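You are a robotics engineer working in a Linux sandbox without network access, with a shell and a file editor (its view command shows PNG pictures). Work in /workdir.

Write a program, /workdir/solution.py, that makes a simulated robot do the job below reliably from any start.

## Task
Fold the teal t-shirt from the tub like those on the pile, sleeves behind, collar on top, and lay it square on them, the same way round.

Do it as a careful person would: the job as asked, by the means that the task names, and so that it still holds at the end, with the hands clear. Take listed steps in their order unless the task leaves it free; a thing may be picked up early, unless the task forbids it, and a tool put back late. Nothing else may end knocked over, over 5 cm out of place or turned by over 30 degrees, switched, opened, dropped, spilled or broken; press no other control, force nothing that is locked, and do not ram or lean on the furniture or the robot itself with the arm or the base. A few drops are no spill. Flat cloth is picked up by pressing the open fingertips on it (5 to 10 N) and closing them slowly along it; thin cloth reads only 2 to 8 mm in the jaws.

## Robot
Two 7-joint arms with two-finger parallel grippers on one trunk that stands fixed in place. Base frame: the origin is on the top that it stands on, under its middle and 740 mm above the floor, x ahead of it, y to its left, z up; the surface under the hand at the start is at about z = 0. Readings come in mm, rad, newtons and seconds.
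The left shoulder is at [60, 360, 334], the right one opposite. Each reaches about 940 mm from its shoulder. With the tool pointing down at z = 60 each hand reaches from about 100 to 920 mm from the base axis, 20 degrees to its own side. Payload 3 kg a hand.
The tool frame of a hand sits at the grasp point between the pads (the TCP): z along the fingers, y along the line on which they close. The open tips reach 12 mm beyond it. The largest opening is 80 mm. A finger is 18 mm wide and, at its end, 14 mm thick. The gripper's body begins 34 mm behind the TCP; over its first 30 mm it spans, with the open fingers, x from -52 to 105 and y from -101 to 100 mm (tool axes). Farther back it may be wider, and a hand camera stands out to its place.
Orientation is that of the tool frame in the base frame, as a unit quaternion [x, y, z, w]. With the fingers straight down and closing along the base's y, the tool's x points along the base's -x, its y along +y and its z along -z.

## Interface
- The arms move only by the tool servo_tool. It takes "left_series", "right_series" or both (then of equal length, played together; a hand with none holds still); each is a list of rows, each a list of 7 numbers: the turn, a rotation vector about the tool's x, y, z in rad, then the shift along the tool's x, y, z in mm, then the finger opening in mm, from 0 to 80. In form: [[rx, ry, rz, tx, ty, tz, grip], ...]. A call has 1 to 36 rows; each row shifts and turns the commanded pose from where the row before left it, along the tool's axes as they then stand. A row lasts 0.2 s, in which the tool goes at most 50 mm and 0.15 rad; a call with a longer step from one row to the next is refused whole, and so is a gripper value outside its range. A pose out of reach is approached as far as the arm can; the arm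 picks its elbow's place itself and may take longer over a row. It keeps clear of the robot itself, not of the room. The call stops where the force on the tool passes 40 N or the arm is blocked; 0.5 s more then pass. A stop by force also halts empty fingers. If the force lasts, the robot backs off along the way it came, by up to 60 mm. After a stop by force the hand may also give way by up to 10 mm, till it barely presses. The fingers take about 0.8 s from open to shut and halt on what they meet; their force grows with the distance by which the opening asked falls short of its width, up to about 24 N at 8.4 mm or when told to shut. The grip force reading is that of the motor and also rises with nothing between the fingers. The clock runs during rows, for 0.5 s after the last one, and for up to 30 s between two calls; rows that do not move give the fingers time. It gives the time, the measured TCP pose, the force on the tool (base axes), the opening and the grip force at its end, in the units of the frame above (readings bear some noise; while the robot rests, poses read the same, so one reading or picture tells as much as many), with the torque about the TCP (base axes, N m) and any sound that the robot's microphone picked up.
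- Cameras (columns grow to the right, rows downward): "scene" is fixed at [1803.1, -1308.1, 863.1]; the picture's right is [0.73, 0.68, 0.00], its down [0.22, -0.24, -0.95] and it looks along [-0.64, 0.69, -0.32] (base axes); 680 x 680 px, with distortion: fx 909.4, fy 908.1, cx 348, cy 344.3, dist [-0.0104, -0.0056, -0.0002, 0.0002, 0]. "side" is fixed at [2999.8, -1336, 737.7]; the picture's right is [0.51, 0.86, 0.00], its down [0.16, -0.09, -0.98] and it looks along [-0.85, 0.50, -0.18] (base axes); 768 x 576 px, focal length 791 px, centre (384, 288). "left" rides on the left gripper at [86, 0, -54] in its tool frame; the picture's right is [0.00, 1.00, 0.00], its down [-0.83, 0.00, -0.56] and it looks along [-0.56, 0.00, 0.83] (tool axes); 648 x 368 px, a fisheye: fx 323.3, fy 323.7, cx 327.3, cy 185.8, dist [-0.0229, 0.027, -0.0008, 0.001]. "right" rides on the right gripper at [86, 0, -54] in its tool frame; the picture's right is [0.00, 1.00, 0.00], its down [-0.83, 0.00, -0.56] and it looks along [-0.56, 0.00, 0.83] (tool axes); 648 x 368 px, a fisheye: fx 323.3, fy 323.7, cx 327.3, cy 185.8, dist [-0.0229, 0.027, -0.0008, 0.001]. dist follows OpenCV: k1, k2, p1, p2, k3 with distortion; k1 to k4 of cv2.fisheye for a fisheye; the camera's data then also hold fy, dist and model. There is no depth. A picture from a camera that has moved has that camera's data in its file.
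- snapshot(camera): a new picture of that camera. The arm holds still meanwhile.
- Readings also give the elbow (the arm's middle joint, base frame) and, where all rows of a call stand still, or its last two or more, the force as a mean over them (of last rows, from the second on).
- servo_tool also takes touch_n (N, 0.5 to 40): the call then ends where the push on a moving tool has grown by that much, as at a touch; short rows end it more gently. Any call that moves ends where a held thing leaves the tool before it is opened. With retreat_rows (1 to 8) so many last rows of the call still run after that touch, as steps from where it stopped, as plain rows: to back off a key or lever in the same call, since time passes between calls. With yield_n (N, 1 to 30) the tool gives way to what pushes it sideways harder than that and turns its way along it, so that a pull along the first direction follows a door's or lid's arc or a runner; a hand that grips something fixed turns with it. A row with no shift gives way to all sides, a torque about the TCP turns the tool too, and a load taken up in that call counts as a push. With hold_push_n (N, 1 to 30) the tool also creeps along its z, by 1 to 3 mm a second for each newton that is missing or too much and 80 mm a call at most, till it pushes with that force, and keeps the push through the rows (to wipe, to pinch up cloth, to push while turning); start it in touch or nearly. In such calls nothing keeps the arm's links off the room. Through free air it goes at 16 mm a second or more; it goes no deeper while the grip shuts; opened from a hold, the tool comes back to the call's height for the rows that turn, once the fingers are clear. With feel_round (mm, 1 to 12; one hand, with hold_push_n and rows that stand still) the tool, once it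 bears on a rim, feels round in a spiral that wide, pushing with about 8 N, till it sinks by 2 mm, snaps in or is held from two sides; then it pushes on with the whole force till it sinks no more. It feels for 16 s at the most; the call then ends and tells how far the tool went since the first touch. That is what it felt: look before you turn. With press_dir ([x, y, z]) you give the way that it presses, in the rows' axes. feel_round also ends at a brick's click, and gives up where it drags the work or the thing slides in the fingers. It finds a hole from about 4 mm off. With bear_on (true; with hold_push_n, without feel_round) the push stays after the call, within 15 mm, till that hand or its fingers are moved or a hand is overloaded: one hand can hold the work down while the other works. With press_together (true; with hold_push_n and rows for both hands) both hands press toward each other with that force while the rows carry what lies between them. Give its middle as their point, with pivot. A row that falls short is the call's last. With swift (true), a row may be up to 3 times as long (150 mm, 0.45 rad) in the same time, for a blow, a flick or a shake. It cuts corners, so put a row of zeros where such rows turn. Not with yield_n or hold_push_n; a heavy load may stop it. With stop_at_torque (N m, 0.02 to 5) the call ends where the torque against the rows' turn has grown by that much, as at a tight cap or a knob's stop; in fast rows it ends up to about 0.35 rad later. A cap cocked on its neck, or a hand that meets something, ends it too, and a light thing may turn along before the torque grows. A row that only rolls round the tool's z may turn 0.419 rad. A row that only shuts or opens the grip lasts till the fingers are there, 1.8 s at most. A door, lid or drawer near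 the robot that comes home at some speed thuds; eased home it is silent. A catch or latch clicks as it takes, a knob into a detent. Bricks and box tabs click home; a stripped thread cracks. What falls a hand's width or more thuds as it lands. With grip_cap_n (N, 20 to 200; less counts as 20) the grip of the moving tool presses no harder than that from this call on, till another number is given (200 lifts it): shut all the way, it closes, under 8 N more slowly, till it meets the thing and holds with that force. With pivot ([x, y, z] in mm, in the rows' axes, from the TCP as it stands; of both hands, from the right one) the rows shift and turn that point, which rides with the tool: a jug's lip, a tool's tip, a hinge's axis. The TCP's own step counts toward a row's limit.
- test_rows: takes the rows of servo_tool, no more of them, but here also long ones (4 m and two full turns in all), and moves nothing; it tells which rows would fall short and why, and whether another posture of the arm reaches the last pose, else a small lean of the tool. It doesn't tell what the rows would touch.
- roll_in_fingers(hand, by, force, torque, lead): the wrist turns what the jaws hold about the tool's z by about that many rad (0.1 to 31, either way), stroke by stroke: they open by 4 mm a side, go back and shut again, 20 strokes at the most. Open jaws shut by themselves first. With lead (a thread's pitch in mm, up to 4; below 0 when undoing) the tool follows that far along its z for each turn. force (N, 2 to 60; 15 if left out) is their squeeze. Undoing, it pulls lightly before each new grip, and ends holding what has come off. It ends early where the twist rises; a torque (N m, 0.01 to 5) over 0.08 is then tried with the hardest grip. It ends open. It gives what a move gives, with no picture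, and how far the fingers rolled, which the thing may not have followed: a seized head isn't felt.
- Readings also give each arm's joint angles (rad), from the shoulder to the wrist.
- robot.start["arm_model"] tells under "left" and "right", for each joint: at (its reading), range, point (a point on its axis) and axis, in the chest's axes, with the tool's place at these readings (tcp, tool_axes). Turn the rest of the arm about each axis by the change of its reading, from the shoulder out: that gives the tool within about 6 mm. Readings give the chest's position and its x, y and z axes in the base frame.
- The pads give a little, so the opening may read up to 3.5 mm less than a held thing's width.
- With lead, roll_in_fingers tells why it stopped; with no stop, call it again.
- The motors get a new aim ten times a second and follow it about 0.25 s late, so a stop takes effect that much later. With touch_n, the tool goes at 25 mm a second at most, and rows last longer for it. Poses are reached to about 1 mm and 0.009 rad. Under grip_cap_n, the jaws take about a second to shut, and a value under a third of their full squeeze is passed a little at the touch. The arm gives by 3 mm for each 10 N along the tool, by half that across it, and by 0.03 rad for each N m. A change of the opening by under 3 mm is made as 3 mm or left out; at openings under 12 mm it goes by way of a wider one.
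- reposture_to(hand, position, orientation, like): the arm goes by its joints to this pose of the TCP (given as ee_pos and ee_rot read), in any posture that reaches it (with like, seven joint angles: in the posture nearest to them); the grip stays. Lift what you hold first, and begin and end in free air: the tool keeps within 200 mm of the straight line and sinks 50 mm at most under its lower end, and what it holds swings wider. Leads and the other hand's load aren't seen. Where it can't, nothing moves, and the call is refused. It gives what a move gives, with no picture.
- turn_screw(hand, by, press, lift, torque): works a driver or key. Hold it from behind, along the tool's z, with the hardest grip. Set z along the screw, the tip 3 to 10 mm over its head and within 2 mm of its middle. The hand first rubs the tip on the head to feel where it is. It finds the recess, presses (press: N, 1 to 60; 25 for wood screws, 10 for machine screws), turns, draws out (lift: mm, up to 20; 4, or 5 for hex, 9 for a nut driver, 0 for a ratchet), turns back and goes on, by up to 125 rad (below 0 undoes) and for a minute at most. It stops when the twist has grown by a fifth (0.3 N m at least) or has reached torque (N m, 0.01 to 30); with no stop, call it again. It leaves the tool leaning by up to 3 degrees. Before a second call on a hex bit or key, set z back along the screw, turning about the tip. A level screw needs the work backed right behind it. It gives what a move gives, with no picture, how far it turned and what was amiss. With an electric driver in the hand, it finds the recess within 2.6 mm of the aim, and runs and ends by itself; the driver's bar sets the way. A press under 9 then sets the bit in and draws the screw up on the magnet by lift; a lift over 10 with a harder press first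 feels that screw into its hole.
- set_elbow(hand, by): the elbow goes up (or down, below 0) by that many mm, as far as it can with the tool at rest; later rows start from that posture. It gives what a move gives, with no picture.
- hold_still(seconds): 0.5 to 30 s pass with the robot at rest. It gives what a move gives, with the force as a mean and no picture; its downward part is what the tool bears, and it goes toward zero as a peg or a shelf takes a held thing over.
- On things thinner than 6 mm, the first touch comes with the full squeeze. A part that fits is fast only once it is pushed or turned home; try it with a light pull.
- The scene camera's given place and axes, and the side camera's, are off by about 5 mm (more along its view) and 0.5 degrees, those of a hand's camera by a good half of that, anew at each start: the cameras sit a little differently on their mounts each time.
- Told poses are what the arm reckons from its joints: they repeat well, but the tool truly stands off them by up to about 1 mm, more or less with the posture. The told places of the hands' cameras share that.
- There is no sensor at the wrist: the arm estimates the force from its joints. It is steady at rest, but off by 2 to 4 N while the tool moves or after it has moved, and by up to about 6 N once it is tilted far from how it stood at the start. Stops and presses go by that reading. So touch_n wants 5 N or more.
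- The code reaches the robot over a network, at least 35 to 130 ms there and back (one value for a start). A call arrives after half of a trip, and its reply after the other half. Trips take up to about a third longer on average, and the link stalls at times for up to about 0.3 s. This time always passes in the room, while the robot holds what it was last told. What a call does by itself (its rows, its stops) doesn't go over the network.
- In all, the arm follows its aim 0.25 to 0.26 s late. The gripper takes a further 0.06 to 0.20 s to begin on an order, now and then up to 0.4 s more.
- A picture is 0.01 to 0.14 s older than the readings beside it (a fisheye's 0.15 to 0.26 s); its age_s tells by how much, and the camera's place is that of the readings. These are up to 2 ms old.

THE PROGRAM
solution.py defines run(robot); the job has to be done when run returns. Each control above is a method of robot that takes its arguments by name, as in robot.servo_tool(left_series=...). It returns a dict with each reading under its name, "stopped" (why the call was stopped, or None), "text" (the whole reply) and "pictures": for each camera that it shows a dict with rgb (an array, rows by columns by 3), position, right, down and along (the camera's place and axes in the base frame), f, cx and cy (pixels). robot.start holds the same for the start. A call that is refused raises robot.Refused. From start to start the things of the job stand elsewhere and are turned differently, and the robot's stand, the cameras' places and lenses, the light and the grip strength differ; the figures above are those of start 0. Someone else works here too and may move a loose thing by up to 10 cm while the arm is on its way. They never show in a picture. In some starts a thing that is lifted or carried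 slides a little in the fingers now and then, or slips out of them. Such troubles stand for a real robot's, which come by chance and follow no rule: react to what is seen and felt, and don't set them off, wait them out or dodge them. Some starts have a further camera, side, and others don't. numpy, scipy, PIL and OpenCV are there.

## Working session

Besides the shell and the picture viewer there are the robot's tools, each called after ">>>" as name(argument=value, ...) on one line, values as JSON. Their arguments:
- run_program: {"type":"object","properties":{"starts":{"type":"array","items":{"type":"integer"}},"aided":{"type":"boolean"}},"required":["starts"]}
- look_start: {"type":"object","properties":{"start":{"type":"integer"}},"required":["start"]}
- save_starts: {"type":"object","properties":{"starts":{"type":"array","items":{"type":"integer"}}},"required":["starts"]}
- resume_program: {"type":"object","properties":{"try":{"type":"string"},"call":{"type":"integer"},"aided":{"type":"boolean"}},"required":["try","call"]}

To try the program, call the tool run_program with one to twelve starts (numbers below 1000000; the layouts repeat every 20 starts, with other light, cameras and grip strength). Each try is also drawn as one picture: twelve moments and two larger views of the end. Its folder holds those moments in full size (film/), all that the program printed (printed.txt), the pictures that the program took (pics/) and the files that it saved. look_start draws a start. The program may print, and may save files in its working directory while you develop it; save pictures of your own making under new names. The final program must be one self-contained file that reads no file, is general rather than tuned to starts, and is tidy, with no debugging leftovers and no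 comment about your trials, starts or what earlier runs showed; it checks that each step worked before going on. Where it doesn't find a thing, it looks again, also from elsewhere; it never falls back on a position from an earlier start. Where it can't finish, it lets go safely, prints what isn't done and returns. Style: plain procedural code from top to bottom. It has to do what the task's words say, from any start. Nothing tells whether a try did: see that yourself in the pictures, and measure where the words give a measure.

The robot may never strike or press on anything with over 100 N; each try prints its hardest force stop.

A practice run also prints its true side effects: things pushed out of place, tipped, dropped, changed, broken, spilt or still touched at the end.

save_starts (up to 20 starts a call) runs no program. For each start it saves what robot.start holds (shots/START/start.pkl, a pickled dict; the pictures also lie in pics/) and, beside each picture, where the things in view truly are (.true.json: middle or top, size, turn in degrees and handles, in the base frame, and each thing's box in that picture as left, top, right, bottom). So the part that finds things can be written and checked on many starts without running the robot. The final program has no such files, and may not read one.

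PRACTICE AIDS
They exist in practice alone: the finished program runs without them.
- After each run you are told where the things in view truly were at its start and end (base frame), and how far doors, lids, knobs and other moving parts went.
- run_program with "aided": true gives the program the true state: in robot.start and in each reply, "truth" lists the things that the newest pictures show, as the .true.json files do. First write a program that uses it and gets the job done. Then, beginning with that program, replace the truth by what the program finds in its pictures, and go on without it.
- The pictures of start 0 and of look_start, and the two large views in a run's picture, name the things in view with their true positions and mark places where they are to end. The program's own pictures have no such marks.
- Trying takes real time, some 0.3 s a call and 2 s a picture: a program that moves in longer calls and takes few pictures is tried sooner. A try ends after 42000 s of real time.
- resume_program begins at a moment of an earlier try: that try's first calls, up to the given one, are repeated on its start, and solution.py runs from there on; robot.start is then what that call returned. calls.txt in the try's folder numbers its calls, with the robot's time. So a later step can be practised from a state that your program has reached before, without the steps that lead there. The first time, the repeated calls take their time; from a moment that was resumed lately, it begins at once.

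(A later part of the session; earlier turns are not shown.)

```bash
cd /workdir && ls runs | tail -30; cat dev/dbg2.py; cat dev/v20.py; cat dev/v18.py; cat dev/mk.sh; tail -30 runs/026_start223/log.txt
```

```text
019_start134
020_start134
021_start134
022_start134
023_start134
024_start134
025_start165
025_start166
025_start167
025_start171
025_start172
025_start174
025_start176
025_start180
025_start182
025_start183
025_start186
025_start196
026_start169
026_start181
026_start184
026_start185
026_start188
026_start203
026_start206
026_start216
026_start223
026_start226
026_start236
026_start243


# ================================================================ development wrapper
import time, os, traceback
T0 = time.time()
LOG = open("log.txt", "w")


def _f(x):
    if isinstance(x, np.ndarray):
        return "mask%d" % area(x) if x.dtype == bool else str(np.round(x, 2 if abs(x).max() <= 1 else 0).tolist()).replace(".0", "") if x.size < 9 else "arr"
    if isinstance(x, (tuple, list)):
        return "(" + ",".join(map(_f, x)) + ")"
    if isinstance(x, dict):
        return "{" + ",".join("%s:%s" % (k, _f(v)) for k, v in x.items()) + "}"
    if isinstance(x, (float, np.floating)):
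        return "%.3g" % x
    return "rot" if isinstance(x, Rot) else str(x)


def say(*a):
    print("   ", *map(_f, a), file=LOG, flush=True)


def _log(*a):
    r = state["reply"]
    st = " | ".join("%s %d,%d,%d F%d,%d,%d w%.1f f%.0f lean%d e%d,%d,%d" % (h[0], *r[h + "_ee_pos"], *r[h + "_contact_force"], r[h + "_grip_width"], r[h + "_finger_force"], np.degrees(np.arccos(min(1, -state[h][1].apply(UP)[2]))), *r[h + "_elbow"]) for h in HANDS)
    print("#t=%.1f r=%d" % (r["time_s"], time.time() - T0), *a, "|", st, file=LOG, flush=True)


class Spy:
    def __init__(s, robot):
        s.robot, s.start, s.Refused = robot, robot.start, robot.Refused

    def servo_tool(s, **k):
        r = note(s.robot.servo_tool(**k))
        _log("move", len(k.get("left_series") or k["right_series"]), {a: b for a, b in k.items() if "series" not in a}, *[f"{a}: {r[a]}" for a in r if "out of reach" in a], (r["stopped"] or "")[11:80])
        return r

    def test_rows(s, **k):
        r = s.robot.test_rows(**k)
        if any("fall short" in a for a in r):
            say("test", r["text"][:300].replace("\n", " / "))
        return r

    def snapshot(s, **k):
        r = s.robot.snapshot(**k)
        say("snap", k["camera"])
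        for t in r.get("truth", []):
            if t["name"] == "teal t-shirt":
                say("truth", {a: t[a] for a in t if a not in ("name", "box", "corners")})
        return r


def trace(name, args=False):
    inner = globals()[name]

    def outer_(*a, **k):
        say(">" + name, *(a[:args] if args else ()))
        try:
            out = inner(*a, **k)
        except Trouble as t:
            say("!" + name, str(t)[:120])
            raise
        if out is not None:
            say("<" + name, out)
        return out
    globals()[name] = outer_


def variant(key=""):
    for i in range(100):
        try:
            os.mkdir("/workdir/dev/lock/%s_%d" % (key, i))
            return i
        except FileExistsError:
            pass


for _n in "take_by_cuffs shake_out take_by_end take_by_hem fling fit_shirt fold_sides measure_pile take_strip lay_on_pile check_stack put_down take_off_pile choose_lay stretch".split():
    trace(_n)
trace("pinch", 1)
trace("let_go", 3)
_run, _survey, _shirt_in, _fold_sides = run, survey, shirt_in, fold_sides


def shirt_in(*a):
    m = _shirt_in(*a)
    say("shirt", m, "print", state.get("print"), "pilebox", state["boxes"]["pile"])
    return m


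def fold_sides(*a):
    frame, length = _fold_sides(*a)
    say("widths", np.array([[-outer(local(GRID[state["last"]], frame), u, -1), outer(local(GRID[state["last"]], frame), u, 1)] for u in (40, 130, 220, 300, 360)]).astype(int).tolist())
    return frame, length


_look = look


def look(*a):
    state["last"] = _look(*a)
    return state["last"]


_check_stack, _look_at_pile = check_stack, look_at_pile


def look_at_pile(*a):
    state["lastpile"] = _look_at_pile(*a)
    return state["lastpile"]


def check_stack(pile, size):
    try:
        _check_stack(pile, size)
    finally:
        p, m = (local(GRID[x], pile) for x in state["lastpile"])
        say("juts", np.array([p[:, 0].max(), -p[:, 0].min(), p[:, 1].max(), -p[:, 1].min()]) - np.repeat(size, 2) / 2, "mark", np.array([m[:, 0].min(), m[:, 0].max()]))


def survey():
    _survey()
    say("survey", "edge", state["edge"], "centre", state["centre"], state["boxes"], "top", state["top"])
    setup()


def run(robot):
    try:
        _run(Spy(robot))
        r = pitched(90, -20)
        go({"right": (np.array([*pile_middle(), 50]) - 330 * r.apply([-0.56, 0, 0.83]) - r.apply(CAMERA_AT), r)})
        state["robot"].snapshot(camera="right")
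    except Exception:
        traceback.print_exc(file=LOG)
        LOG.flush()
        print("EXC", traceback.format_exc()[-250:])


def setup():
    g = globals()
    g["LAST_RESTART"], g["LAST_ROUND"] = 0, 200
    x, y = pile_middle()
    v = variant("%d_%d" % (round(x / 50), round((y + 10) / 50)))
    g["CARRY_SPLAY"] = (20, 24)[v % 2]
    print("VARIANT %d top %.1f" % (g["CARRY_SPLAY"], state["top"]))


def setup():
    pass


def run(robot):
    spy = Spy(robot)
    a = np.array
    state.update({"robot": spy, "grip": dict.fromkeys(HANDS, 80), "on pile": False, "edge": 654, "centre": a([464., 68]), "top": 41.0,
                  "boxes": {"tub": (a([332., 326]), a([652., 638]), 72), "pile": (a([376., -364]), a([592., -184]), 41)}})
    note(robot.start)
    strip, length, pile, size = (a([653., 5]), unit([-0.996, 0.092])), 420, (a([484., -274]), a([-1., 0])), a([217., 181])
    v = variant()
    g = globals()
    g["STRIP_LANE"], g["PINCH_SPLAY"], g["CARRY_SPLAY"], press = VARIANTS[v]
    print("VARIANT", VARIANTS[v], time.strftime("%H:%M"))
    try:
        lay_on_pile(strip, length, pile, size)
        print("jut", overhang(pile, size).round())
        def side_look():
            r = pitched(90, -20)
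            go({"right": (np.array([*pile_middle(), 50]) - 330 * r.apply([-0.56, 0, 0.83]) - r.apply(CAMERA_AT), r)})
            spy.snapshot(camera="right")
        side_look()
        if press:
            for u in (-95, -50):
                xy = world(u, 0, pile)
                go({"right": ([*xy, 130], 0, 80)}, {"right": ([*xy, 66], 0)})
                send({"right": [(*state["right"], 80)] * 3}, hold_push_n=12)
                go(raised(80, ["right"]))
            print("jut", overhang(pile, size).round())
            side_look()
    except Exception:
        traceback.print_exc(file=LOG)
        LOG.flush()
        print("EXC", traceback.format_exc()[-250:])
    print(time.strftime("%H:%M"))


VARIANTS = [(46, 12, 24, 1), (42, 16, 24, 0), (46, 12, 20, 0)]
#!/bin/bash
# mk.sh vN [mock starts]
cd /workdir; e=$1; shift
cat dev/final.py dev/dbg2.py dev/$e.py > solution.py
rm -rf dev/lock; mkdir -m 777 dev/lock
[ $# -gt 0 ] && python3 dev/mock.py "$@" 2>&1 | tail -40
rm -rf dev/lock; mkdir -m 777 dev/lock
#t=191.2 r=5244 move 19 {'touch_n': 5} row 10 (left hand): the force on the tool changed by as much as was a | l 537,59,388 F6,-3,0 w6.2 f20 lean0 e94,238,635 | r 597,-272,390 F0,2,0 w1.8 f25 lean0 e125,-345,653
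    <stretch 165
#t=194.9 r=5346 move 11 {'swift': True}  | l 459,43,389 F4,-2,0 w6.1 f20 lean0 e-12,128,553 | r 516,-281,389 F0,2,0 w1.8 f25 lean0 e44,-330,659
#t=199.0 r=5430 move 17 {}  | l 341,22,94 F6,-2,0 w6.1 f20 lean0 e-68,116,508 | r 398,-302,95 F0,2,0 w1.8 f25 lean0 e135,-344,652
#t=200.2 r=5452 move 1 {}  | l 341,22,94 F5,1,1 w44.1 f0 lean0 e-67,115,509 | r 398,-302,95 F0,0,0 w43.7 f0 lean0 e135,-344,652
    <shake_out [0.98, 0.17]
#t=203.8 r=5472 move 15 {}  | l 381,480,419 F4,0,1 w80.0 f0 lean0 e-11,207,613 | r 410,-132,615 F-1,0,0 w79.7 f0 lean24 e-58,-367,638
    snap right
    truth {centre:(412,-83,14),top_z:62,own_corners:((506,-93,2),(426,-316,2),(584,-79,7),(434,-9,9)),lies_open:0.44,neck:(438,41,2)}
    shirt mask67052 print 5.72e+03 pilebox ([374, -590],[600, -394],44.6)
    >take_by_hem
    >take_by_end
    >pinch {left:([502, 18],-58.4),right:([566, -86],122)}
#t=209.9 r=5507 move 20 {}  | l 501,17,17 F1,1,1 w40.4 f0 lean3 e315,299,530 | r 565,-85,17 F0,-1,1 w39.6 f0 lean15 e321,-320,526
#t=212.6 r=5584 move 5 {'hold_push_n': 7, 'grip_cap_n': 20}  | l 501,16,15 F3,0,6 w3.4 f25 lean4 e315,300,528 | r 565,-83,16 F-1,-1,7 w3.9 f25 lean15 e322,-319,525
    <pinch True
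    >fling
    >choose_lay
    <choose_lay ([630, -160],[1, 0],90)
    >stretch
#t=215.7 r=5686 move 11 {}  | l 479,-101,447 F5,0,0 w3.4 f24 lean5 e229,311,609 | r 480,-223,446 F0,0,0 w3.8 f25 lean0 e16,-344,656
#t=217.1 r=5713 move 19 {'touch_n': 5} row 3 (left hand): the force on the tool changed by as much as was as | l 479,-94,446 F3,-2,0 w3.4 f24 lean5 e222,313,612 | r 480,-227,448 F-1,3,0 w3.8 f25 lean0 e15,-343,657
    <stretch 62.4
#t=221.6 r=5797 move 12 {'swift': True}  | l 631,-93,46 F1,0,0 w3.4 f25 lean11 e334,232,458 | r 631,-224,45 F0,1,0 w3.9 f25 lean0 e304,-334,550
#t=222.7 r=5815 move 1 {}  | l 632,-93,45 F4,2,1 w43.4 f0 lean11 e334,232,458 | r 631,-224,44 F0,0,0 w43.9 f0 lean0 e305,-335,549
#t=223.8 r=5819 move 1 {}  | l 632,-93,45 F4,2,1 w60.5 f0 lean11 e334,232,458 | r 631,-224,44 F0,0,0 w59.9 f0 lean0 e305,-335,549
#t=228.1 r=5831 move 17 {}  | l 380,479,420 F4,1,1 w80.0 f0 lean0 e-72,316,630 | r 380,-479,420 F0,0,0 w80.0 f0 lean0 e-70,-311,630
#t=230.2 r=5839 move 7 {}  | l 380,479,420 F4,1,0 w80.0 f0 lean0 e-72,316,630 | r 486,-661,223 F0,-1,1 w80.0 f0 lean19 e176,-435,630
    snap right
    truth {centre:(436,-132,8),top_z:30,own_corners:((187,-82,20),(327,-264,2),(654,-236,7),(296,-85,16)),lies_open:0.61,neck:(546,-42,2)}
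```

```bash
cd /workdir && tail -40 runs/026_start203/log.txt | cut -c1-420; tail -12 runs/026_start203/calls.txt | cut -c1-200
```

```text
    >take_by_end
    >pinch {left:([518, 20],-90.7),right:([514, -308],89.3)}
#t=203.3 r=4908 move 20 {}  | l 517,19,18 F0,0,7 w39.8 f0 lean8 e333,310,507 | r 515,-310,19 F0,0,3 w39.6 f0 lean0 e272,-383,581
#t=206.6 r=5015 move 5 {'hold_push_n': 7, 'grip_cap_n': 20}  | l 517,19,18 F0,0,5 w4.4 f18 lean8 e333,309,505 | r 516,-309,17 F2,0,5 w4.8 f17 lean0 e272,-381,579
    <pinch True
    >shake_out
    >choose_lay
    <choose_lay ([370, -130],[-0.98, -0.17],100)
    >stretch
#t=209.4 r=5104 move 9 {}  | l 539,62,387 F0,0,0 w4.4 f17 lean0 e145,329,648 | r 594,-251,387 F0,0,-1 w4.8 f17 lean0 e127,-340,653
#t=212.0 r=5162 move 13 {'touch_n': 5} row 8 (left hand): the force on the tool changed by as much as was as | l 533,96,388 F0,-1,0 w4.4 f18 lean0 e96,285,650 | r 601,-285,388 F0,4,0 w4.8 f16 lean0 e129,-345,653
    <stretch 190
#t=216.3 r=5250 move 11 {'swift': True}  | l 455,78,389 F0,-1,0 w4.4 f17 lean0 e20,276,647 | r 520,-297,389 F-1,1,0 w4.8 f17 lean0 e44,-317,658
#t=220.5 r=5355 move 17 {}  | l 337,58,94 F0,-1,0 w4.4 f18 lean0 e184,314,632 | r 403,-317,95 F1,1,-1 w4.8 f17 lean0 e136,-347,651
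#t=222.4 r=5381 move 1 {}  | l 337,57,95 F0,1,0 w44.4 f0 lean0 e183,315,632 | r 403,-317,95 F2,0,-1 w43.8 f0 lean0 e136,-347,651
    <shake_out [0.98, 0.17]
#t=226.5 r=5393 move 15 {}  | l 378,481,418 F0,0,0 w80.0 f0 lean0 e-65,296,628 | r 411,-127,614 F1,0,0 w79.8 f0 lean24 e-68,-342,634
    snap right
    truth {centre:(453,-143,9),top_z:45,own_corners:((683,-255,12),(611,38,2),(332,30,16),(402,-370,2)),lies_open:0.73,neck:(327,-163,2)}
    shirt mask107412 print 3.65e+03 pilebox ([378, -586],[600, -390],34.5)
    >take_by_hem
    >take_by_end
    >pinch {left:([616, 26],-82.2),right:([654, -252],97.8)}
#t=231.6 r=5418 move 20 {}  | l 618,27,17 F0,1,2 w40.0 f0 lean16 e337,250,469 | r 652,-252,17 F0,-2,0 w39.8 f0 lean0 e327,-365,522
#t=235.1 r=5482 move 5 {'hold_push_n': 7, 'grip_cap_n': 20}  | l 618,27,15 F0,1,8 w2.0 f18 lean16 e336,249,467 | r 653,-252,15 F1,0,7 w3.6 f18 lean0 e328,-364,519
    <pinch True
    >fling
    >choose_lay
    <choose_lay ([630, -160],[1, 0],90)
    >stretch
#t=238.5 r=5565 move 12 {}  | l 478,-38,447 F0,0,-1 w2.0 f17 lean0 e138,301,646 | r 481,-280,447 F0,0,0 w3.6 f18 lean0 e3,-319,653
#t=241.6 r=5631 move 9 {'touch_n': 5} row 9 (left hand): the force on the tool changed by as much as was as | l 479,6,450 F0,-3,0 w2.0 f17 lean0 e104,306,653 | r 480,-327,449 F-2,3,0 w3.6 f17 lean0 e-1,-319,651
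    <stretch 163
#t=245.2 r=5706 move 12 {'swift': True}  | l 630,4,47 F0,-1,0 w2.0 f17 lean0 e340,287,485 | r 630,-323,46 F-1,3,0 w3.6 f18 lean0 e298,-394,555
#t=246.4 r=5725 move 1 {}  | l 631,5,45 F-1,0,0 w43.6 f0 lean0 e341,287,484 | r 630,-323,45 F0,1,0 w43.6 f0 lean0 e299,-394,554
#t=247.4 r=5730 move 1 {}  | l 631,5,45 F-1,0,0 w59.6 f0 lean0 e341,287,484 | r 630,-323,45 F0,1,0 w59.6 f0 lean0 e299,-394,554
#t=251.9 r=5741 move 15 {}  | l 382,480,419 F0,0,0 w79.6 f0 lean0 e-53,278,629 | r 379,-480,419 F0,0,-2 w79.6 f0 lean0 e-60,-286,629
#t=254.1 r=5747 move 7 {}  | l 382,480,419 F0,0,0 w79.6 f0 lean0 e-53,278,629 | r 490,-655,222 F0,-1,0 w79.6 f0 lean19 e172,-441,630
    snap right
    truth {centre:(443,-191,5),top_z:33,own_corners:((649,-330,7),(653,-63,2),(361,14,1),(349,-416,3)),lies_open:0.89,neck:(247,-189,2)}
130 238.5 s servo_tool
131 238.7 s test_rows
132 241.6 s servo_tool
133 241.8 s test_rows
134 245.2 s servo_tool
135 246.4 s servo_tool
136 247.4 s servo_tool
137 247.5 s test_rows
138 251.9 s servo_tool
139 252.0 s test_rows
140 254.1 s servo_tool
141 254.2 s snapshot
```

```bash
cd /workdir && grep -n -A22 ">measure_pile" runs/026_start203/log.txt | head -40 | cut -c1-420; echo; for s in 223 243 226 206; do echo == $s; grep -n -A30 ">take_strip" runs/026_start$s/log.txt | head -32| cut -c1-330; done
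```

```text
94:    >measure_pile
95-#t=134.8 r=3699 move 10 {}  | l 380,479,419 F0,0,1 w80.0 f0 lean0 e-77,330,629 | r 452,-488,434 F0,0,0 w80.0 f0 lean24 e-103,-444,603
96-    snap right
97-    truth {centre:(444,-168,8),top_z:28,own_corners:((671,-209,3),(669,-166,2),(329,-176,1),(333,-107,9)),lies_open:0.48,neck:(249,-142,7)}
98-    <measure_pile (([487, -477],[-1, -02]),[217, 180])
99-    >lay_on_pile
100-    >take_strip
101-    >pinch {left:([469, -126],-93),right:([465, -214],87)}
102-    test left hand would fall short: row 20 (row 20: the arm would meet the other arm; short by 8.0 mm and 0.0 rad; another posture of the arm reaches the last pose)
103-    test left hand would fall short: row 21 (row 21: the arm would meet the other arm; short by 7.0 mm and 0.035 rad; another posture of the arm reaches the last pose)
104-    test left hand would fall short: row 23 (row 23: the arm would meet the other arm; short by 4.0 mm and 0.035 rad; another posture of the arm reaches the last pose)
105-    test left hand would fall short: row 23 (row 23: the arm would meet the other arm; short by 4.0 mm and 0.035 rad; another posture of the arm reaches the last pose)
106-    !pinch a move was out of the arms' reach
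107-    !take_strip a move was out of the arms' reach
108-    !lay_on_pile a move was out of the arms' reach
109-    >put_down
110-#t=137.7 r=3713 move 1 {}  | l 380,479,419 F0,0,1 w45.0 f0 lean0 e-77,330,629 | r 452,-488,434 F0,0,0 w44.0 f0 lean24 e-103,-444,603
111-#t=138.4 r=3716 move 1 {}  | l 380,479,419 F0,0,1 w45.0 f0 lean0 e-77,330,629 | r 452,-488,434 F0,0,0 w44.0 f0 lean24 e-103,-444,603
112-#t=141.4 r=3726 move 11 {}  | l 380,480,419 F0,0,0 w80.0 f0 lean0 e-75,332,629 | r 412,-129,616 F1,0,0 w80.0 f0 lean24 e-42,-388,643
113-    snap right
114-    truth {centre:(444,-168,8),top_z:28,own_corners:((671,-209,3),(669,-166,2),(329,-176,1),(333,-107,9)),lies_open:0.48,neck:(249,-142,7)}
115-    shirt mask69892 print 6.78e+03 pilebox ([378, -586],[600, -392],34.5)
116-    >fit_shirt

== 223
100:    >take_strip
101-    >pinch {left:([442, -136],-80.3),right:([457, -223],99.7)}
102-    test left hand would fall short: row 20 (row 20: the arm would meet the other arm; short by 8.0 mm and 0.0 rad; another posture of the arm reaches the last pose)
103-#t=137.6 r=3617 move 20 {}  | l 443,-136,20 F4,1,2 w44.5 f0 lean16 e277,194,513 | r 458,-222,18 F0,0,3 w44.5 f0 lean15 e261,-342,589
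104-#t=140.6 r=3746 move 5 {'hold_push_n': 8, 'grip_cap_n': 20}  | l 443,-137,18 F3,0,7 w6.8 f19 lean16 e276,193,512 | r 458,-222,18 F1,-1,8 w7.5 f19 lean15 e262,-343,590
105-    <pinch True
106-#t=147.4 r=4070 move 28 {}  | l 517,-402,72 F0,1,0 w6.6 f19 lean48 e258,101,314 | r 518,-490,72 F0,0,0 w7.5 f18 lean15 e237,-409,604
107-    >let_go [1, 02] 32 (left)
108-#t=148.6 r=4144 move 1 {}  | l 517,-402,72 F3,4,2 w31.1 f0 lean48 e258,100,314 | r 518,-490,72 F0,0,0 w7.5 f18 lean15 e237,-409,604
109-    test left hand would fall short: row 3 (row 3: the arm would meet the other arm; short by 4.0 mm and 0.0 rad; no clear posture reaches the last pose from here)
110-    test left hand would fall short: row 3 (row 3: the arm would meet the other arm; short by 4.0 mm and 0.0 rad; no clear posture reaches the last pose from here)
111-    test left hand would fall short: row 3 (row 3: the arm would meet the other arm; short by 4.0 mm and 0.0 rad; no clear posture reaches the last pose from here)
112-    test left hand would fall short: row 3 (row 3: the arm would meet the other arm; short by 4.0 mm and 0.0 rad; no clear posture reaches the last pose from here)
113-    !let_go a move was out of the arms' reach
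114-    !lay_on_pile a move was out of the arms' reach
115-    >put_down
116-#t=149.7 r=4220 move 1 {}  | l 518,-402,73 F3,3,3 w43.6 f0 lean48 e258,100,314 | r 518,-490,72 F0,0,0 w7.5 f18 lean15 e237,-409,604
117-#t=155.0 r=4418 move 23 {}  | l 380,480,413 F3,0,1 w80.0 f0 lean0 e-58,287,628 | r 518,-490,72 F0,0,0 w7.5 f19 lean15 e237,-409,604
118-#t=159.4 r=4545 move 19 {}  | l 381,480,413 F3,0,0 w80.0 f0 lean0 e-58,287,628 | r 438,-133,95 F0,0,1 w7.5 f19 lean0 e184,-301,629
119-#t=161.0 r=4581 move 1 {}  | l 381,480,413 F3,0,0 w43.9 f0 lean0 e-58,287,628 | r 438,-133,95 F0,0,1 w44.5 f0 lean0 e184,-301,629
120-#t=164.6 r=4611 move 15 {}  | l 381,480,420 F4,0,0 w80.0 f0 lean0 e-58,287,628 | r 412,-133,615 F0,0,0 w80.0 f0 lean24 e-31,-408,644
121-    snap right
122-    truth {centre:(475,-103,29),top_z:91,own_corners:((503,-156,2),(609,-111,4),(523,-42,1),(497,-81,40)),lies_open:0.22,neck:(506,-125,7)}
123-    shirt mask30128 print 148 pilebox ([374, -590],[600, -394],44.6)
124-    >fit_shirt
125-    <fit_shirt (([568, -36],[-0.8, -0.61]),218,-0.553)
126-    >take_by_cuffs
127-    >pinch {right:((611,-112),63)}
128-#t=169.8 r=4642 move 19 {}  | l 381,480,420 F4,0,0 w80.0 f0 lean0 e-58,287,628 | r 610,-111,17 F0,0,1 w39.9 f0 lean0 e306,-263,526
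129-#t=172.5 r=4740 move 5 {'hold_push_n': 7, 'grip_cap_n': 20}  | l 381,480,420 F4,0,0 w80.0 f0 lean0 e-58,287,628 | r 610,-110,15 F0,1,6 w1.8 f25 lean0 e307,-262,524
130-    <pinch True
== 243
100:    >take_strip
101-    >pinch {left:([447, -147],-86.6),right:([452, -235],93.4)}
102-    test left hand would fall short: row 18 (row 18: the arm would meet the other arm; short by 14.0 mm and 0.0 rad; another posture of the arm reaches the last pose)
103-#t=142.4 r=3640 move 20 {}  | l 448,-148,21 F0,2,1 w43.8 f0 lean16 e283,194,506 | r 455,-234,19 F0,0,3 w43.8 f0 lean16 e261,-350,591
104-#t=145.6 r=3761 move 5 {'hold_push_n': 8, 'grip_cap_n': 20}  | l 449,-150,18 F0,3,8 w3.4 f32 lean16 e284,193,504 | r 456,-233,18 F0,-2,7 w4.9 f18 lean16 e262,-352,590
105-    <pinch True
106-#t=147.7 r=3832 move 1 {}  | l 449,-150,19 F2,2,2 w43.4 f0 lean16 e284,193,504 | r 456,-233,18 F0,-2,8 w4.9 f19 lean16 e262,-352,590
107-    >pinch {left:([447, -141],-86.8)}
108-    test left hand would fall short: row 2, 3 (row 2: the arm would meet the other arm; short by 10.0 mm and 0.017 rad; another posture of the arm reaches the last pose)
109-#t=150.3 r=3929 move 9 {}  | l 447,-141,18 F0,1,9 w43.5 f0 lean16 e281,194,509 | r 456,-234,18 F0,-2,8 w4.9 f19 lean16 e262,-352,590
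110-#t=154.2 r=4084 move 5 {'hold_push_n': 10, 'grip_cap_n': 20}  | l 447,-142,18 F1,0,10 w6.2 f20 lean15 e279,193,508 | r 456,-234,18 F0,0,8 w4.9 f18 lean16 e262,-352,590
111-    <pinch True
112-#t=161.4 r=4392 move 28 {}  | l 521,-398,69 F-2,3,8 w5.7 f19 lean46 e251,96,320 | r 525,-492,67 F0,0,3 w5.0 f20 lean15 e243,-416,599
113-    >let_go [1, 03] 32 (left)
114-#t=163.6 r=4496 move 1 {}  | l 523,-397,73 F4,4,6 w31.1 f0 lean46 e252,96,323 | r 525,-492,67 F0,0,3 w5.0 f19 lean15 e243,-416,599
115-    test left hand would fall short: row 3 (row 3: the arm would meet the other arm; short by 4.0 mm and 0.0 rad; no clear posture reaches the last pose from here)
116-    test left hand would fall short: row 3 (row 3: the arm would meet the other arm; short by 4.0 mm and 0.0 rad; no clear posture reaches the last pose from here)
117-    test left hand would fall short: row 3 (row 3: the arm would meet the other arm; short by 4.0 mm and 0.0 rad; no clear posture reaches the last pose from here)
118-    test left hand would fall short: row 3 (row 3: the arm would meet the other arm; short by 4.0 mm and 0.0 rad; no clear posture reaches the last pose from here)
119-    !let_go a move was out of the arms' reach
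120-    !lay_on_pile a move was out of the arms' reach
121-    >put_down
122-#t=165.9 r=4594 move 1 {}  | l 525,-397,75 F3,2,4 w43.0 f0 lean46 e253,97,325 | r 525,-492,67 F0,0,3 w5.0 f19 lean15 e243,-416,599
123-#t=171.3 r=4798 move 23 {}  | l 372,474,418 F0,0,2 w79.7 f0 lean0 e-96,355,621 | r 525,-491,67 F0,0,2 w5.0 f19 lean16 e241,-416,599
124-#t=175.8 r=4930 move 19 {}  | l 372,475,417 F0,1,1 w79.7 f0 lean0 e-96,355,621 | r 438,-130,93 F1,0,1 w4.8 f18 lean0 e187,-301,629
125-#t=177.8 r=4972 move 1 {}  | l 372,475,417 F0,1,1 w43.5 f0 lean0 e-96,355,621 | r 439,-130,93 F1,0,1 w43.8 f0 lean0 e187,-301,629
126-#t=181.6 r=5006 move 15 {}  | l 379,479,420 F-1,0,1 w79.7 f0 lean0 e-83,356,627 | r 410,-129,615 F1,-2,-1 w79.8 f0 lean24 e-30,-409,644
127-    snap right
128-    truth {centre:(484,-110,29),top_z:88,own_corners:((514,-189,2),(565,-87,1),(578,-25,7),(509,-89,26)),lies_open:0.2,neck:(523,-127,3)}
129-    shirt mask26840 print 144 pilebox ([378, -582],[598, -390],38.8)
130-    >fit_shirt
== 226
100:    >take_strip
101-    >pinch {left:([497, -55],-82.7),right:([508, -142],97.3)}
102-#t=143.1 r=3583 move 19 {}  | l 496,-56,20 F0,0,1 w43.9 f0 lean16 e295,236,525 | r 508,-143,18 F0,2,7 w42.9 f1 lean16 e274,-286,570
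103-#t=146.9 r=3734 move 5 {'hold_push_n': 8, 'grip_cap_n': 20}  | l 497,-58,18 F1,0,6 w4.9 f20 lean16 e294,234,522 | r 508,-143,18 F-1,2,9 w5.2 f18 lean15 e273,-284,570
104-    <pinch True
105-#t=154.1 r=4025 move 29 {}  | l 575,-356,68 F-3,-1,8 w4.7 f21 lean44 e285,124,325 | r 579,-443,65 F-4,2,6 w5.7 f19 lean15 e274,-368,581
106-    >let_go [1, -0] 32 (left)
107-#t=156.2 r=4170 move 1 {}  | l 577,-356,72 F2,1,3 w31.2 f0 lean44 e286,124,327 | r 579,-443,65 F-4,2,6 w5.7 f19 lean15 e273,-367,581
108-    test left hand would fall short: row 3 (row 3: the arm would meet the other arm; short by 13.0 mm and 0.0 rad; no clear posture reaches the last pose from here)
109-    test left hand would fall short: row 3 (row 3: the arm would meet the other arm; short by 13.0 mm and 0.0 rad; no clear posture reaches the last pose from here)
110-    test left hand would fall short: row 3 (row 3: the arm would meet the other arm; short by 13.0 mm and 0.0 rad; no clear posture reaches the last pose from here)
111-    test left hand would fall short: row 3 (row 3: the arm would meet the other arm; short by 13.0 mm and 0.0 rad; no clear posture reaches the last pose from here)
112-    !let_go a move was out of the arms' reach
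113-    !lay_on_pile a move was out of the arms' reach
114-    >put_down
115-#t=158.6 r=4311 move 1 {}  | l 578,-356,74 F2,0,2 w43.2 f0 lean44 e286,125,328 | r 579,-443,65 F-3,2,6 w5.7 f18 lean15 e273,-367,581
116-#t=164.7 r=4583 move 23 {}  | l 373,478,409 F0,0,-1 w79.6 f0 lean0 e-83,328,625 | r 579,-443,65 F-3,0,6 w5.7 f19 lean15 e274,-368,580
117-#t=169.8 r=4721 move 19 {}  | l 373,478,409 F0,0,0 w79.6 f0 lean0 e-83,328,625 | r 484,-70,94 F0,1,1 w4.9 f19 lean0 e197,-244,607
118-#t=172.5 r=4804 move 1 {}  | l 371,478,410 F0,0,0 w43.7 f0 lean0 e-86,327,624 | r 484,-70,94 F0,1,1 w43.9 f0 lean0 e197,-244,607
119-#t=176.3 r=4850 move 15 {}  | l 381,479,420 F0,0,0 w79.6 f0 lean0 e-75,331,629 | r 459,-69,615 F0,0,-1 w80.1 f0 lean24 e50,-392,659
120-    snap right
121-    truth {centre:(522,-57,27),top_z:90,own_corners:((543,-126,2),(634,-99,2),(605,32,3),(524,-21,31)),lies_open:0.22,neck:(531,-77,1)}
122-    shirt mask30016 print 164 pilebox ([418, -526],[642, -332],36.2)
123-    >fit_shirt
124-    <fit_shirt (([622, 19],[-0.62, -0.79]),230,-0.555)
125-    >take_by_cuffs
126-    >pinch {right:((652,-94.9),87)}
127-#t=181.3 r=4882 move 16 {}  | l 381,479,420 F0,0,0 w79.6 f0 lean0 e-75,331,629 | r 651,-93,18 F-1,0,1 w40.0 f0 lean0 e296,-204,497
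128-#t=184.4 r=4944 move 5 {'hold_push_n': 7, 'grip_cap_n': 20}  | l 381,479,420 F0,0,0 w79.6 f0 lean0 e-75,331,629 | r 651,-92,16 F0,0,7 w2.6 f33 lean0 e298,-204,496
129-    <pinch True
130-#t=186.3 r=4984 move 6 {}  | l 381,479,420 F0,0,0 w79.6 f0 lean0 e-75,331,629 | r 649,-170,76 F-1,1,0 w2.9 f21 lean34 e306,-333,547
== 206
111:    >take_strip
112-    >pinch {left:([497, -54],-81.2),right:([511, -141],98.8)}
113-#t=168.1 r=3924 move 19 {}  | l 497,-54,18 F-3,0,8 w40.6 f0 lean16 e298,241,523 | r 511,-142,18 F-1,1,8 w40.6 f1 lean15 e279,-297,567
114-#t=172.2 r=4081 move 5 {'hold_push_n': 8, 'grip_cap_n': 20}  | l 497,-54,19 F-2,0,8 w6.2 f22 lean15 e297,239,524 | r 510,-142,18 F0,3,7 w6.2 f27 lean15 e279,-297,567
115-    <pinch True
116-#t=179.3 r=4388 move 28 {}  | l 592,-351,68 F-6,0,5 w5.9 f21 lean44 e285,125,312 | r 593,-444,67 F-3,-1,2 w6.2 f27 lean16 e275,-385,577
117-    >let_go [1, 02] 32 (left)
118-#t=181.2 r=4475 move 1 {}  | l 594,-351,72 F1,0,2 w31.6 f0 lean45 e286,125,314 | r 593,-444,67 F-3,-1,2 w6.2 f27 lean16 e275,-385,577
119-#t=182.5 r=4521 move 3 {}  | l 602,-350,171 F-1,0,0 w32.0 f0 lean44 e292,137,386 | r 593,-444,67 F-3,-1,2 w6.2 f27 lean16 e275,-385,577
120-#t=184.0 r=4575 move 4 {}  | l 602,-351,172 F0,0,0 w32.0 f0 lean44 e292,136,387 | r 629,-460,70 F-3,0,0 w6.2 f27 lean16 e293,-393,561
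121-    >let_go [1, 02] 32 (right)
122-#t=185.0 r=4610 move 1 {}  | l 602,-351,172 F0,0,0 w32.0 f0 lean44 e292,136,387 | r 629,-460,70 F-2,0,-1 w32.0 f0 lean16 e292,-393,561
123-#t=186.2 r=4639 move 3 {}  | l 602,-351,172 F-1,0,0 w32.0 f0 lean44 e292,136,387 | r 639,-459,179 F0,-1,-1 w32.0 f0 lean15 e245,-388,602
124-#t=188.9 r=4648 move 6 {}  | l 495,-176,300 F-1,-1,0 w32.0 f0 lean0 e236,220,570 | r 495,-456,299 F1,-1,-1 w32.0 f0 lean0 e52,-374,660
125-    >check_stack
126-#t=193.0 r=4665 move 17 {}  | l 380,480,417 F-1,0,0 w79.6 f0 lean0 e-86,360,626 | r 498,-417,435 F0,0,-2 w79.6 f0 lean23 e-55,-420,633
127-    snap right
128-    truth {centre:(544,-417,57),top_z:80,own_corners:((464,-471,53),(475,-374,52),(500,-438,54),(492,-355,63)),lies_open:0.26,neck:(434,-420,43)}
129-    juts [-2, 13, 9, -2] mark [-93, -72]
130-#t=194.8 r=4672 move 1 {}  | l 380,480,417 F-1,0,0 w59.7 f0 lean0 e-86,360,626 | r 498,-417,435 F0,0,-2 w59.7 f0 lean23 e-55,-420,633
131-#t=197.9 r=4681 move 12 {}  | l 380,480,420 F-1,0,0 w79.6 f0 lean0 e-85,360,627 | r 379,-480,420 F-1,0,-1 w79.6 f0 lean0 e-82,-348,628
132-#t=200.6 r=4689 move 6 {}  | l 380,480,420 F-1,0,0 w79.6 f0 lean0 e-85,360,627 | r 533,-585,224 F-2,-2,0 w79.6 f0 lean20 e186,-409,631
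133-    snap right
134-    truth {centre:(544,-417,57),top_z:80,own_corners:((464,-471,53),(475,-374,52),(500,-438,54),(492,-355,63)),lies_open:0.26,neck:(434,-420,43)}
```

```bash
cd /workdir; cat dev/mock.py | head -150
```

```text
"""Kinematic stand-in for the robot: catches crashes, over-long rows and reach trouble before a slow run. Hand pictures are drawn from a flat map."""
import pickle,json,sys,os,numpy as np,importlib.util,cv2
from scipy.spatial.transform import Rotation as Rot
sys.path.insert(0,'/workdir/dev'); import lib
class Refused(Exception): pass
SH={'left':np.array([60,360,334.]),'right':np.array([60,-360,334.])}
def chain(h,p,r):
    z=r.apply([0,0,1]); top=p-207*z; t=SH[h]-top; side=t-(t@z)*z; w=top+88*side/np.linalg.norm(side)
    d=w-SH[h]; L=min(np.linalg.norm(d),718); d/=np.linalg.norm(d); a=(326.6**2-392.8**2+L*L)/(2*L); up=np.array([0,0,1.])-d[2]*d; up/=np.linalg.norm(up)
    e=SH[h]+a*d+np.sqrt(max(326.6**2-a*a,0))*up
    P=[SH[h]-[0,0,k] for k in (300,200,100)]+list(np.linspace(SH[h],e,5))+list(np.linspace(e,w,7)[1:])+[top-40*z,top+20*z,top+80*z]
    return np.array(P),np.array([85]*3+[85,70,70,70,80]+[75,65,70,75,80,80]+[50,50,50.])
class Mock:
    Refused=Refused
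    def __init__(s,n):
        s.start=pickle.load(open(f'/workdir/shots/{n}/start.pkl','rb'))
        s.start['truth']=json.load(open(f'/workdir/shots/{n}/pics/000_scene.true.json'))['things']
        s.st={k:v for k,v in s.start.items() if k!='pictures'}; s.polys=lambda s:[]; s.gap=1e9; s.warn=set()
    def servo_tool(s,left_series=None,right_series=None,swift=False,**kw):
        k=3 if swift else 1
        if left_series and right_series: assert len(left_series)==len(right_series)
        tr={}
        s.st['stopped']=None
        if kw.get('touch_n'):
            s.st['stopped']='stopped in row: touch'
            if left_series: left_series,right_series=left_series[:7],right_series[:7]
            else: right_series=right_series[:22]
        for h,rows in (('left',left_series),('right',right_series)):
            p=np.array(s.st[h+'_ee_pos'],float); r=Rot.from_quat(s.st[h+'_ee_rot']); tr[h]=[(p,r)]
            if not rows: continue
            assert 1<=len(rows)<=36
            json.dumps(rows); tr[h]=[]
            for w in rows:
                assert np.linalg.norm(w[3:6])<=50*k and np.linalg.norm(w[:3])<=0.15*k and 0<=w[6]<=80,w
                p=p+r.apply(w[3:6]); r=r*Rot.from_rotvec(w[:3]); tr[h].append((p,r))
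                z=r.apply([0,0,1]); t=SH[h]-(p-207*z); al=t@z; d=np.hypot(al,np.linalg.norm(t-al*z)-88)
                if not 222<d<712: s.warn.add('t=%.0f %s wrist %d'%(s.st['time_s'],h,round(d,-1)))
                x=r.apply([-1,0,0]); az=np.degrees(np.arctan2(*(p-SH[h])[1::-1])); sg=1 if h=='left' else -1
                q=(np.degrees(np.arctan2(x[1],x[0]))-az+45*sg+180)%360-180
                if abs(q)>155: s.warn.add('t=%.0f %s q7'%(s.st['time_s'],h))
            if h=='left' and rows[-1][6]==44 and s.st['left_grip_width']<6 and not right_series: s.moved=p[:2]
            s.st[h+'_ee_pos']=p.round(1).tolist(); s.st[h+'_ee_rot']=r.as_quat().tolist(); s.st[h+'_grip_width']=max(rows[-1][6],5.5)
        B=np.array([[x,y,z] for x,y in ((-52,-100),(-52,100),(-52,0),(45,100),(45,-100),(105,0)) for z in (-34,-64)]+[[0,0,0]]+[[x,y,z] for x,y in ((50,0),(-50,0),(0,50),(0,-50)) for z in (-130,-200,-280)],float)
        for i in range(max(map(len,tr.values()))):
            a,b=(tr[h][min(i,len(tr[h])-1)] for h in SH)
            g=np.linalg.norm((a[0]+a[1].apply(B))[:,None]-(b[0]+b[1].apply(B)),axis=-1).min()
            if g<0 and min(a[0][2],b[0][2])>-1: s.warn.add('t=%.0f hands %d'%(s.st['time_s'],round(g,-1)))
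            (pa,ra),(pb,rb)=chain('left',*a),chain('right',*b)
            g=(np.linalg.norm(pa[:,None]-pb,axis=-1)-ra[:,None]-rb)
            g[-3:,-3:]=99; g=g.min()
            if g<-6: s.warn.add('t=%.0f ARMS %d'%(s.st['time_s'],round(g,-1)))
        s.st['time_s']+=0.5+0.2*len(left_series or right_series)
        return dict(s.st,pictures={})
    def test_rows(s,**kw): return dict(s.st,**{'every row is in reach':''})
    def snapshot(s,camera):
        pic=dict(s.start['pictures'][camera])
        if camera in SH:
            p=np.array(s.st[camera+'_ee_pos']); r=Rot.from_quat(s.st[camera+'_ee_rot'])
            pic.update(position=p+r.apply([86,0,-54]),right=r.apply([0,1,0]),down=r.apply([-.826,0,-.564]),along=r.apply([-.564,0,.826]))
            im=np.full((368,648,3),(190,140,90),np.uint8)
            for poly,z,col in s.polys(s):
                poly=np.array(poly,float); poly=np.concatenate([np.linspace(a,b,12) for a,b in zip(poly,np.roll(poly,-1,0))])
                cv2.fillPoly(im,[lib.project(pic,np.c_[poly,np.full(len(poly),z)]).round().astype(np.int32)],col)
            pic['rgb']=im
        return dict(time_s=s.st['time_s'],truth=s.st['truth'],pictures={camera:pic})
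def load():
    os.chdir('/tmp'); sp=importlib.util.spec_from_file_location('sol','/workdir/solution.py'); m=importlib.util.module_from_spec(sp); sp.loader.exec_module(m); return m
if __name__=='__main__':
    for n in sys.argv[1:]:
        m=load(); r=Mock(int(n)); r.mod=m; Z={'st':'heap'}
        T=r.start['truth']; px,py=[t for t in T if t['name'].startswith('folded')][0]['centre'][:2]; tx,ty=[t for t in T if 'tub' in t['name']][0]['centre'][:2]
        sh=[t for t in T if t['name']=='teal t-shirt'][0]; N,F=np.array(sh['own_corners'])[2:,:2]
        rect=lambda x,y,w,h:[(x-w,y-h),(x+w,y-h),(x+w,y+h),(x-w,y+h)]
        def after(name,f):
            inner=getattr(m,name)
            def g(*a,**k):
                out=inner(*a,**k); f(out); return out
            setattr(m,name,g)
        after('choose_lay',lambda o:Z.update(end=o)); after('shake_out',lambda o:Z.update(st='laid')); after('fling',lambda o:Z.update(st='flat'))
        after('fold_under',lambda o:Z.update(st='half' if Z['st']=='flat' else 'strip')); after('lay_on_pile',lambda o:Z.update(st='done'))
        def polys(s):
            st=Z['st']; TE=(40,110,100)
            out=[(rect(px-6,py+359,177,227),0,(110,108,108)),(rect(tx,ty,150,115),30,(235,225,210)),(rect(px,py,108,90),34,TE),(rect(px+85,py,10,40),42,(200,40,30))]
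            a=getattr(s,'moved',F)-N; a=a/np.linalg.norm(a); nn=np.array([-a[1],a[0]])
            if st=='done': return out
            if st=='heap': return out+[([N+a*u+nn*v for u,v in [(-18,-4),(-10,25),(-5,70),(70,110),(150,165),(220,82),(216,9),(180,-50),(110,-115),(60,-70),(20,-50),(-10,-25)]],4,TE)]
            end,way,_=Z['end']; e=np.array([-way[1],way[0]])
            if st=='laid': return out+[([end-way*u-e*v for u,v in [(-20,215),(130,195),(255,195),(280,-95),(130,-150),(-20,-215)]],4,TE)]
            full=m.HALF_OUTLINE[::-1]; cut=[(0,81),(398,81),(419,46),(406,0)]
            L,R={'flat':(full,full),'half':(cut,full),'strip':(cut,cut)}[st]
            return out+[([end-way*(u-33)+e*v for u,v in L+[(u,-v) for u,v in R[::-1]]],4,TE),([end-way*(u-20)+e*v for u,v in rect(250,0,40,40)],4,(200,40,30))]
        r.polys=polys
        import time; t0=time.process_time(); m.run(r); L=open('/tmp/log.txt').read().split('\n')
        print(n,'t=%.0f cpu=%.0f'%(r.st['time_s'],time.process_time()-t0),[l.split()[1] for l in L if '<choose' in l or '<lay_on' in l],[l.split()[3] for l in L if 'swift' in l],' '.join(sorted(r.warn)))
```

```bash
cd /workdir && grep -H "test " runs/02[56]_*/log.txt | cut -c1-210 | sed 's/runs\///; s/\/log.txt//; s/would fall short//; s/the arm would meet/MEET/' | awk -F: '{c[$1]++; if (c[$1]<=2) print}' ; cat dev/leans.py
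```

```text
025_start171:    test left hand : row 17 (row 17: MEET the other arm; short by 26.0 mm and 0.0 rad; another posture of the arm reaches the last pose)
026_start203:    test left hand : row 20 (row 20: MEET the other arm; short by 8.0 mm and 0.0 rad; another posture of the arm reaches the last pose)
026_start203:    test left hand : row 21 (row 21: MEET the other arm; short by 7.0 mm and 0.035 rad; another posture of the arm reaches the last pose)
026_start223:    test left hand : row 20 (row 20: MEET the other arm; short by 8.0 mm and 0.0 rad; another posture of the arm reaches the last pose)
026_start223:    test left hand : row 3 (row 3: MEET the other arm; short by 4.0 mm and 0.0 rad; no clear posture reaches the last pose from here)
026_start226:    test left hand : row 3 (row 3: MEET the other arm; short by 13.0 mm and 0.0 rad; no clear posture reaches the last pose from here)
026_start226:    test left hand : row 3 (row 3: MEET the other arm; short by 13.0 mm and 0.0 rad; no clear posture reaches the last pose from here)
026_start243:    test left hand : row 18 (row 18: MEET the other arm; short by 14.0 mm and 0.0 rad; another posture of the arm reaches the last pose)
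026_start243:    test left hand : row 2, 3 (row 2: MEET the other arm; short by 10.0 mm and 0.017 rad; another posture of the arm reaches the last pose)
import sys; sys.path.insert(0,'/workdir/dev')
import numpy as np, importlib.util
sp=importlib.util.spec_from_file_location('f','/workdir/dev/final.py'); f=importlib.util.module_from_spec(sp); sp.loader.exec_module(f)
a=np.array
for px,py in [(534,-325),(484,-175),(484,-475),(434,-225),(527,-419),(434,-425),(534,-225),(484,-275),(384,-175)]:
    f.state['boxes']={'pile':(a([px-108.,py-90]),a([px+108.,py+90]),42),'tub':(a([px-150.,py+600]),a([px+150.,py+850]),72)}
    out=[]
    L=f.STRIP_LANE
    legs=[(px-25,py+330,18,f.PINCH_SPLAY,True),(px-25,py+330,277,f.CARRY_SPLAY,False),(px+93-236,py,277,f.CARRY_SPLAY,False),(px+93-196,py,241,f.CARRY_SPLAY,False),(px+93,py,72,f.PINCH_SPLAY,False)]
    for x,y,z,s,lv in legs:
        r,c=f.lean(f.pair(a([x,y]),z,L),splay=s,level=lv)
        out.append(' '.join('%3d,%3d'%tuple((np.degrees((f.upright(-90*f.SIDE[h]).inv()*r[h]).as_rotvec())[[1,0]]*[-1,1]).round()) for h in f.HANDS)+' c%2d'%c)
    print(px,py,' | '.join(out))
```

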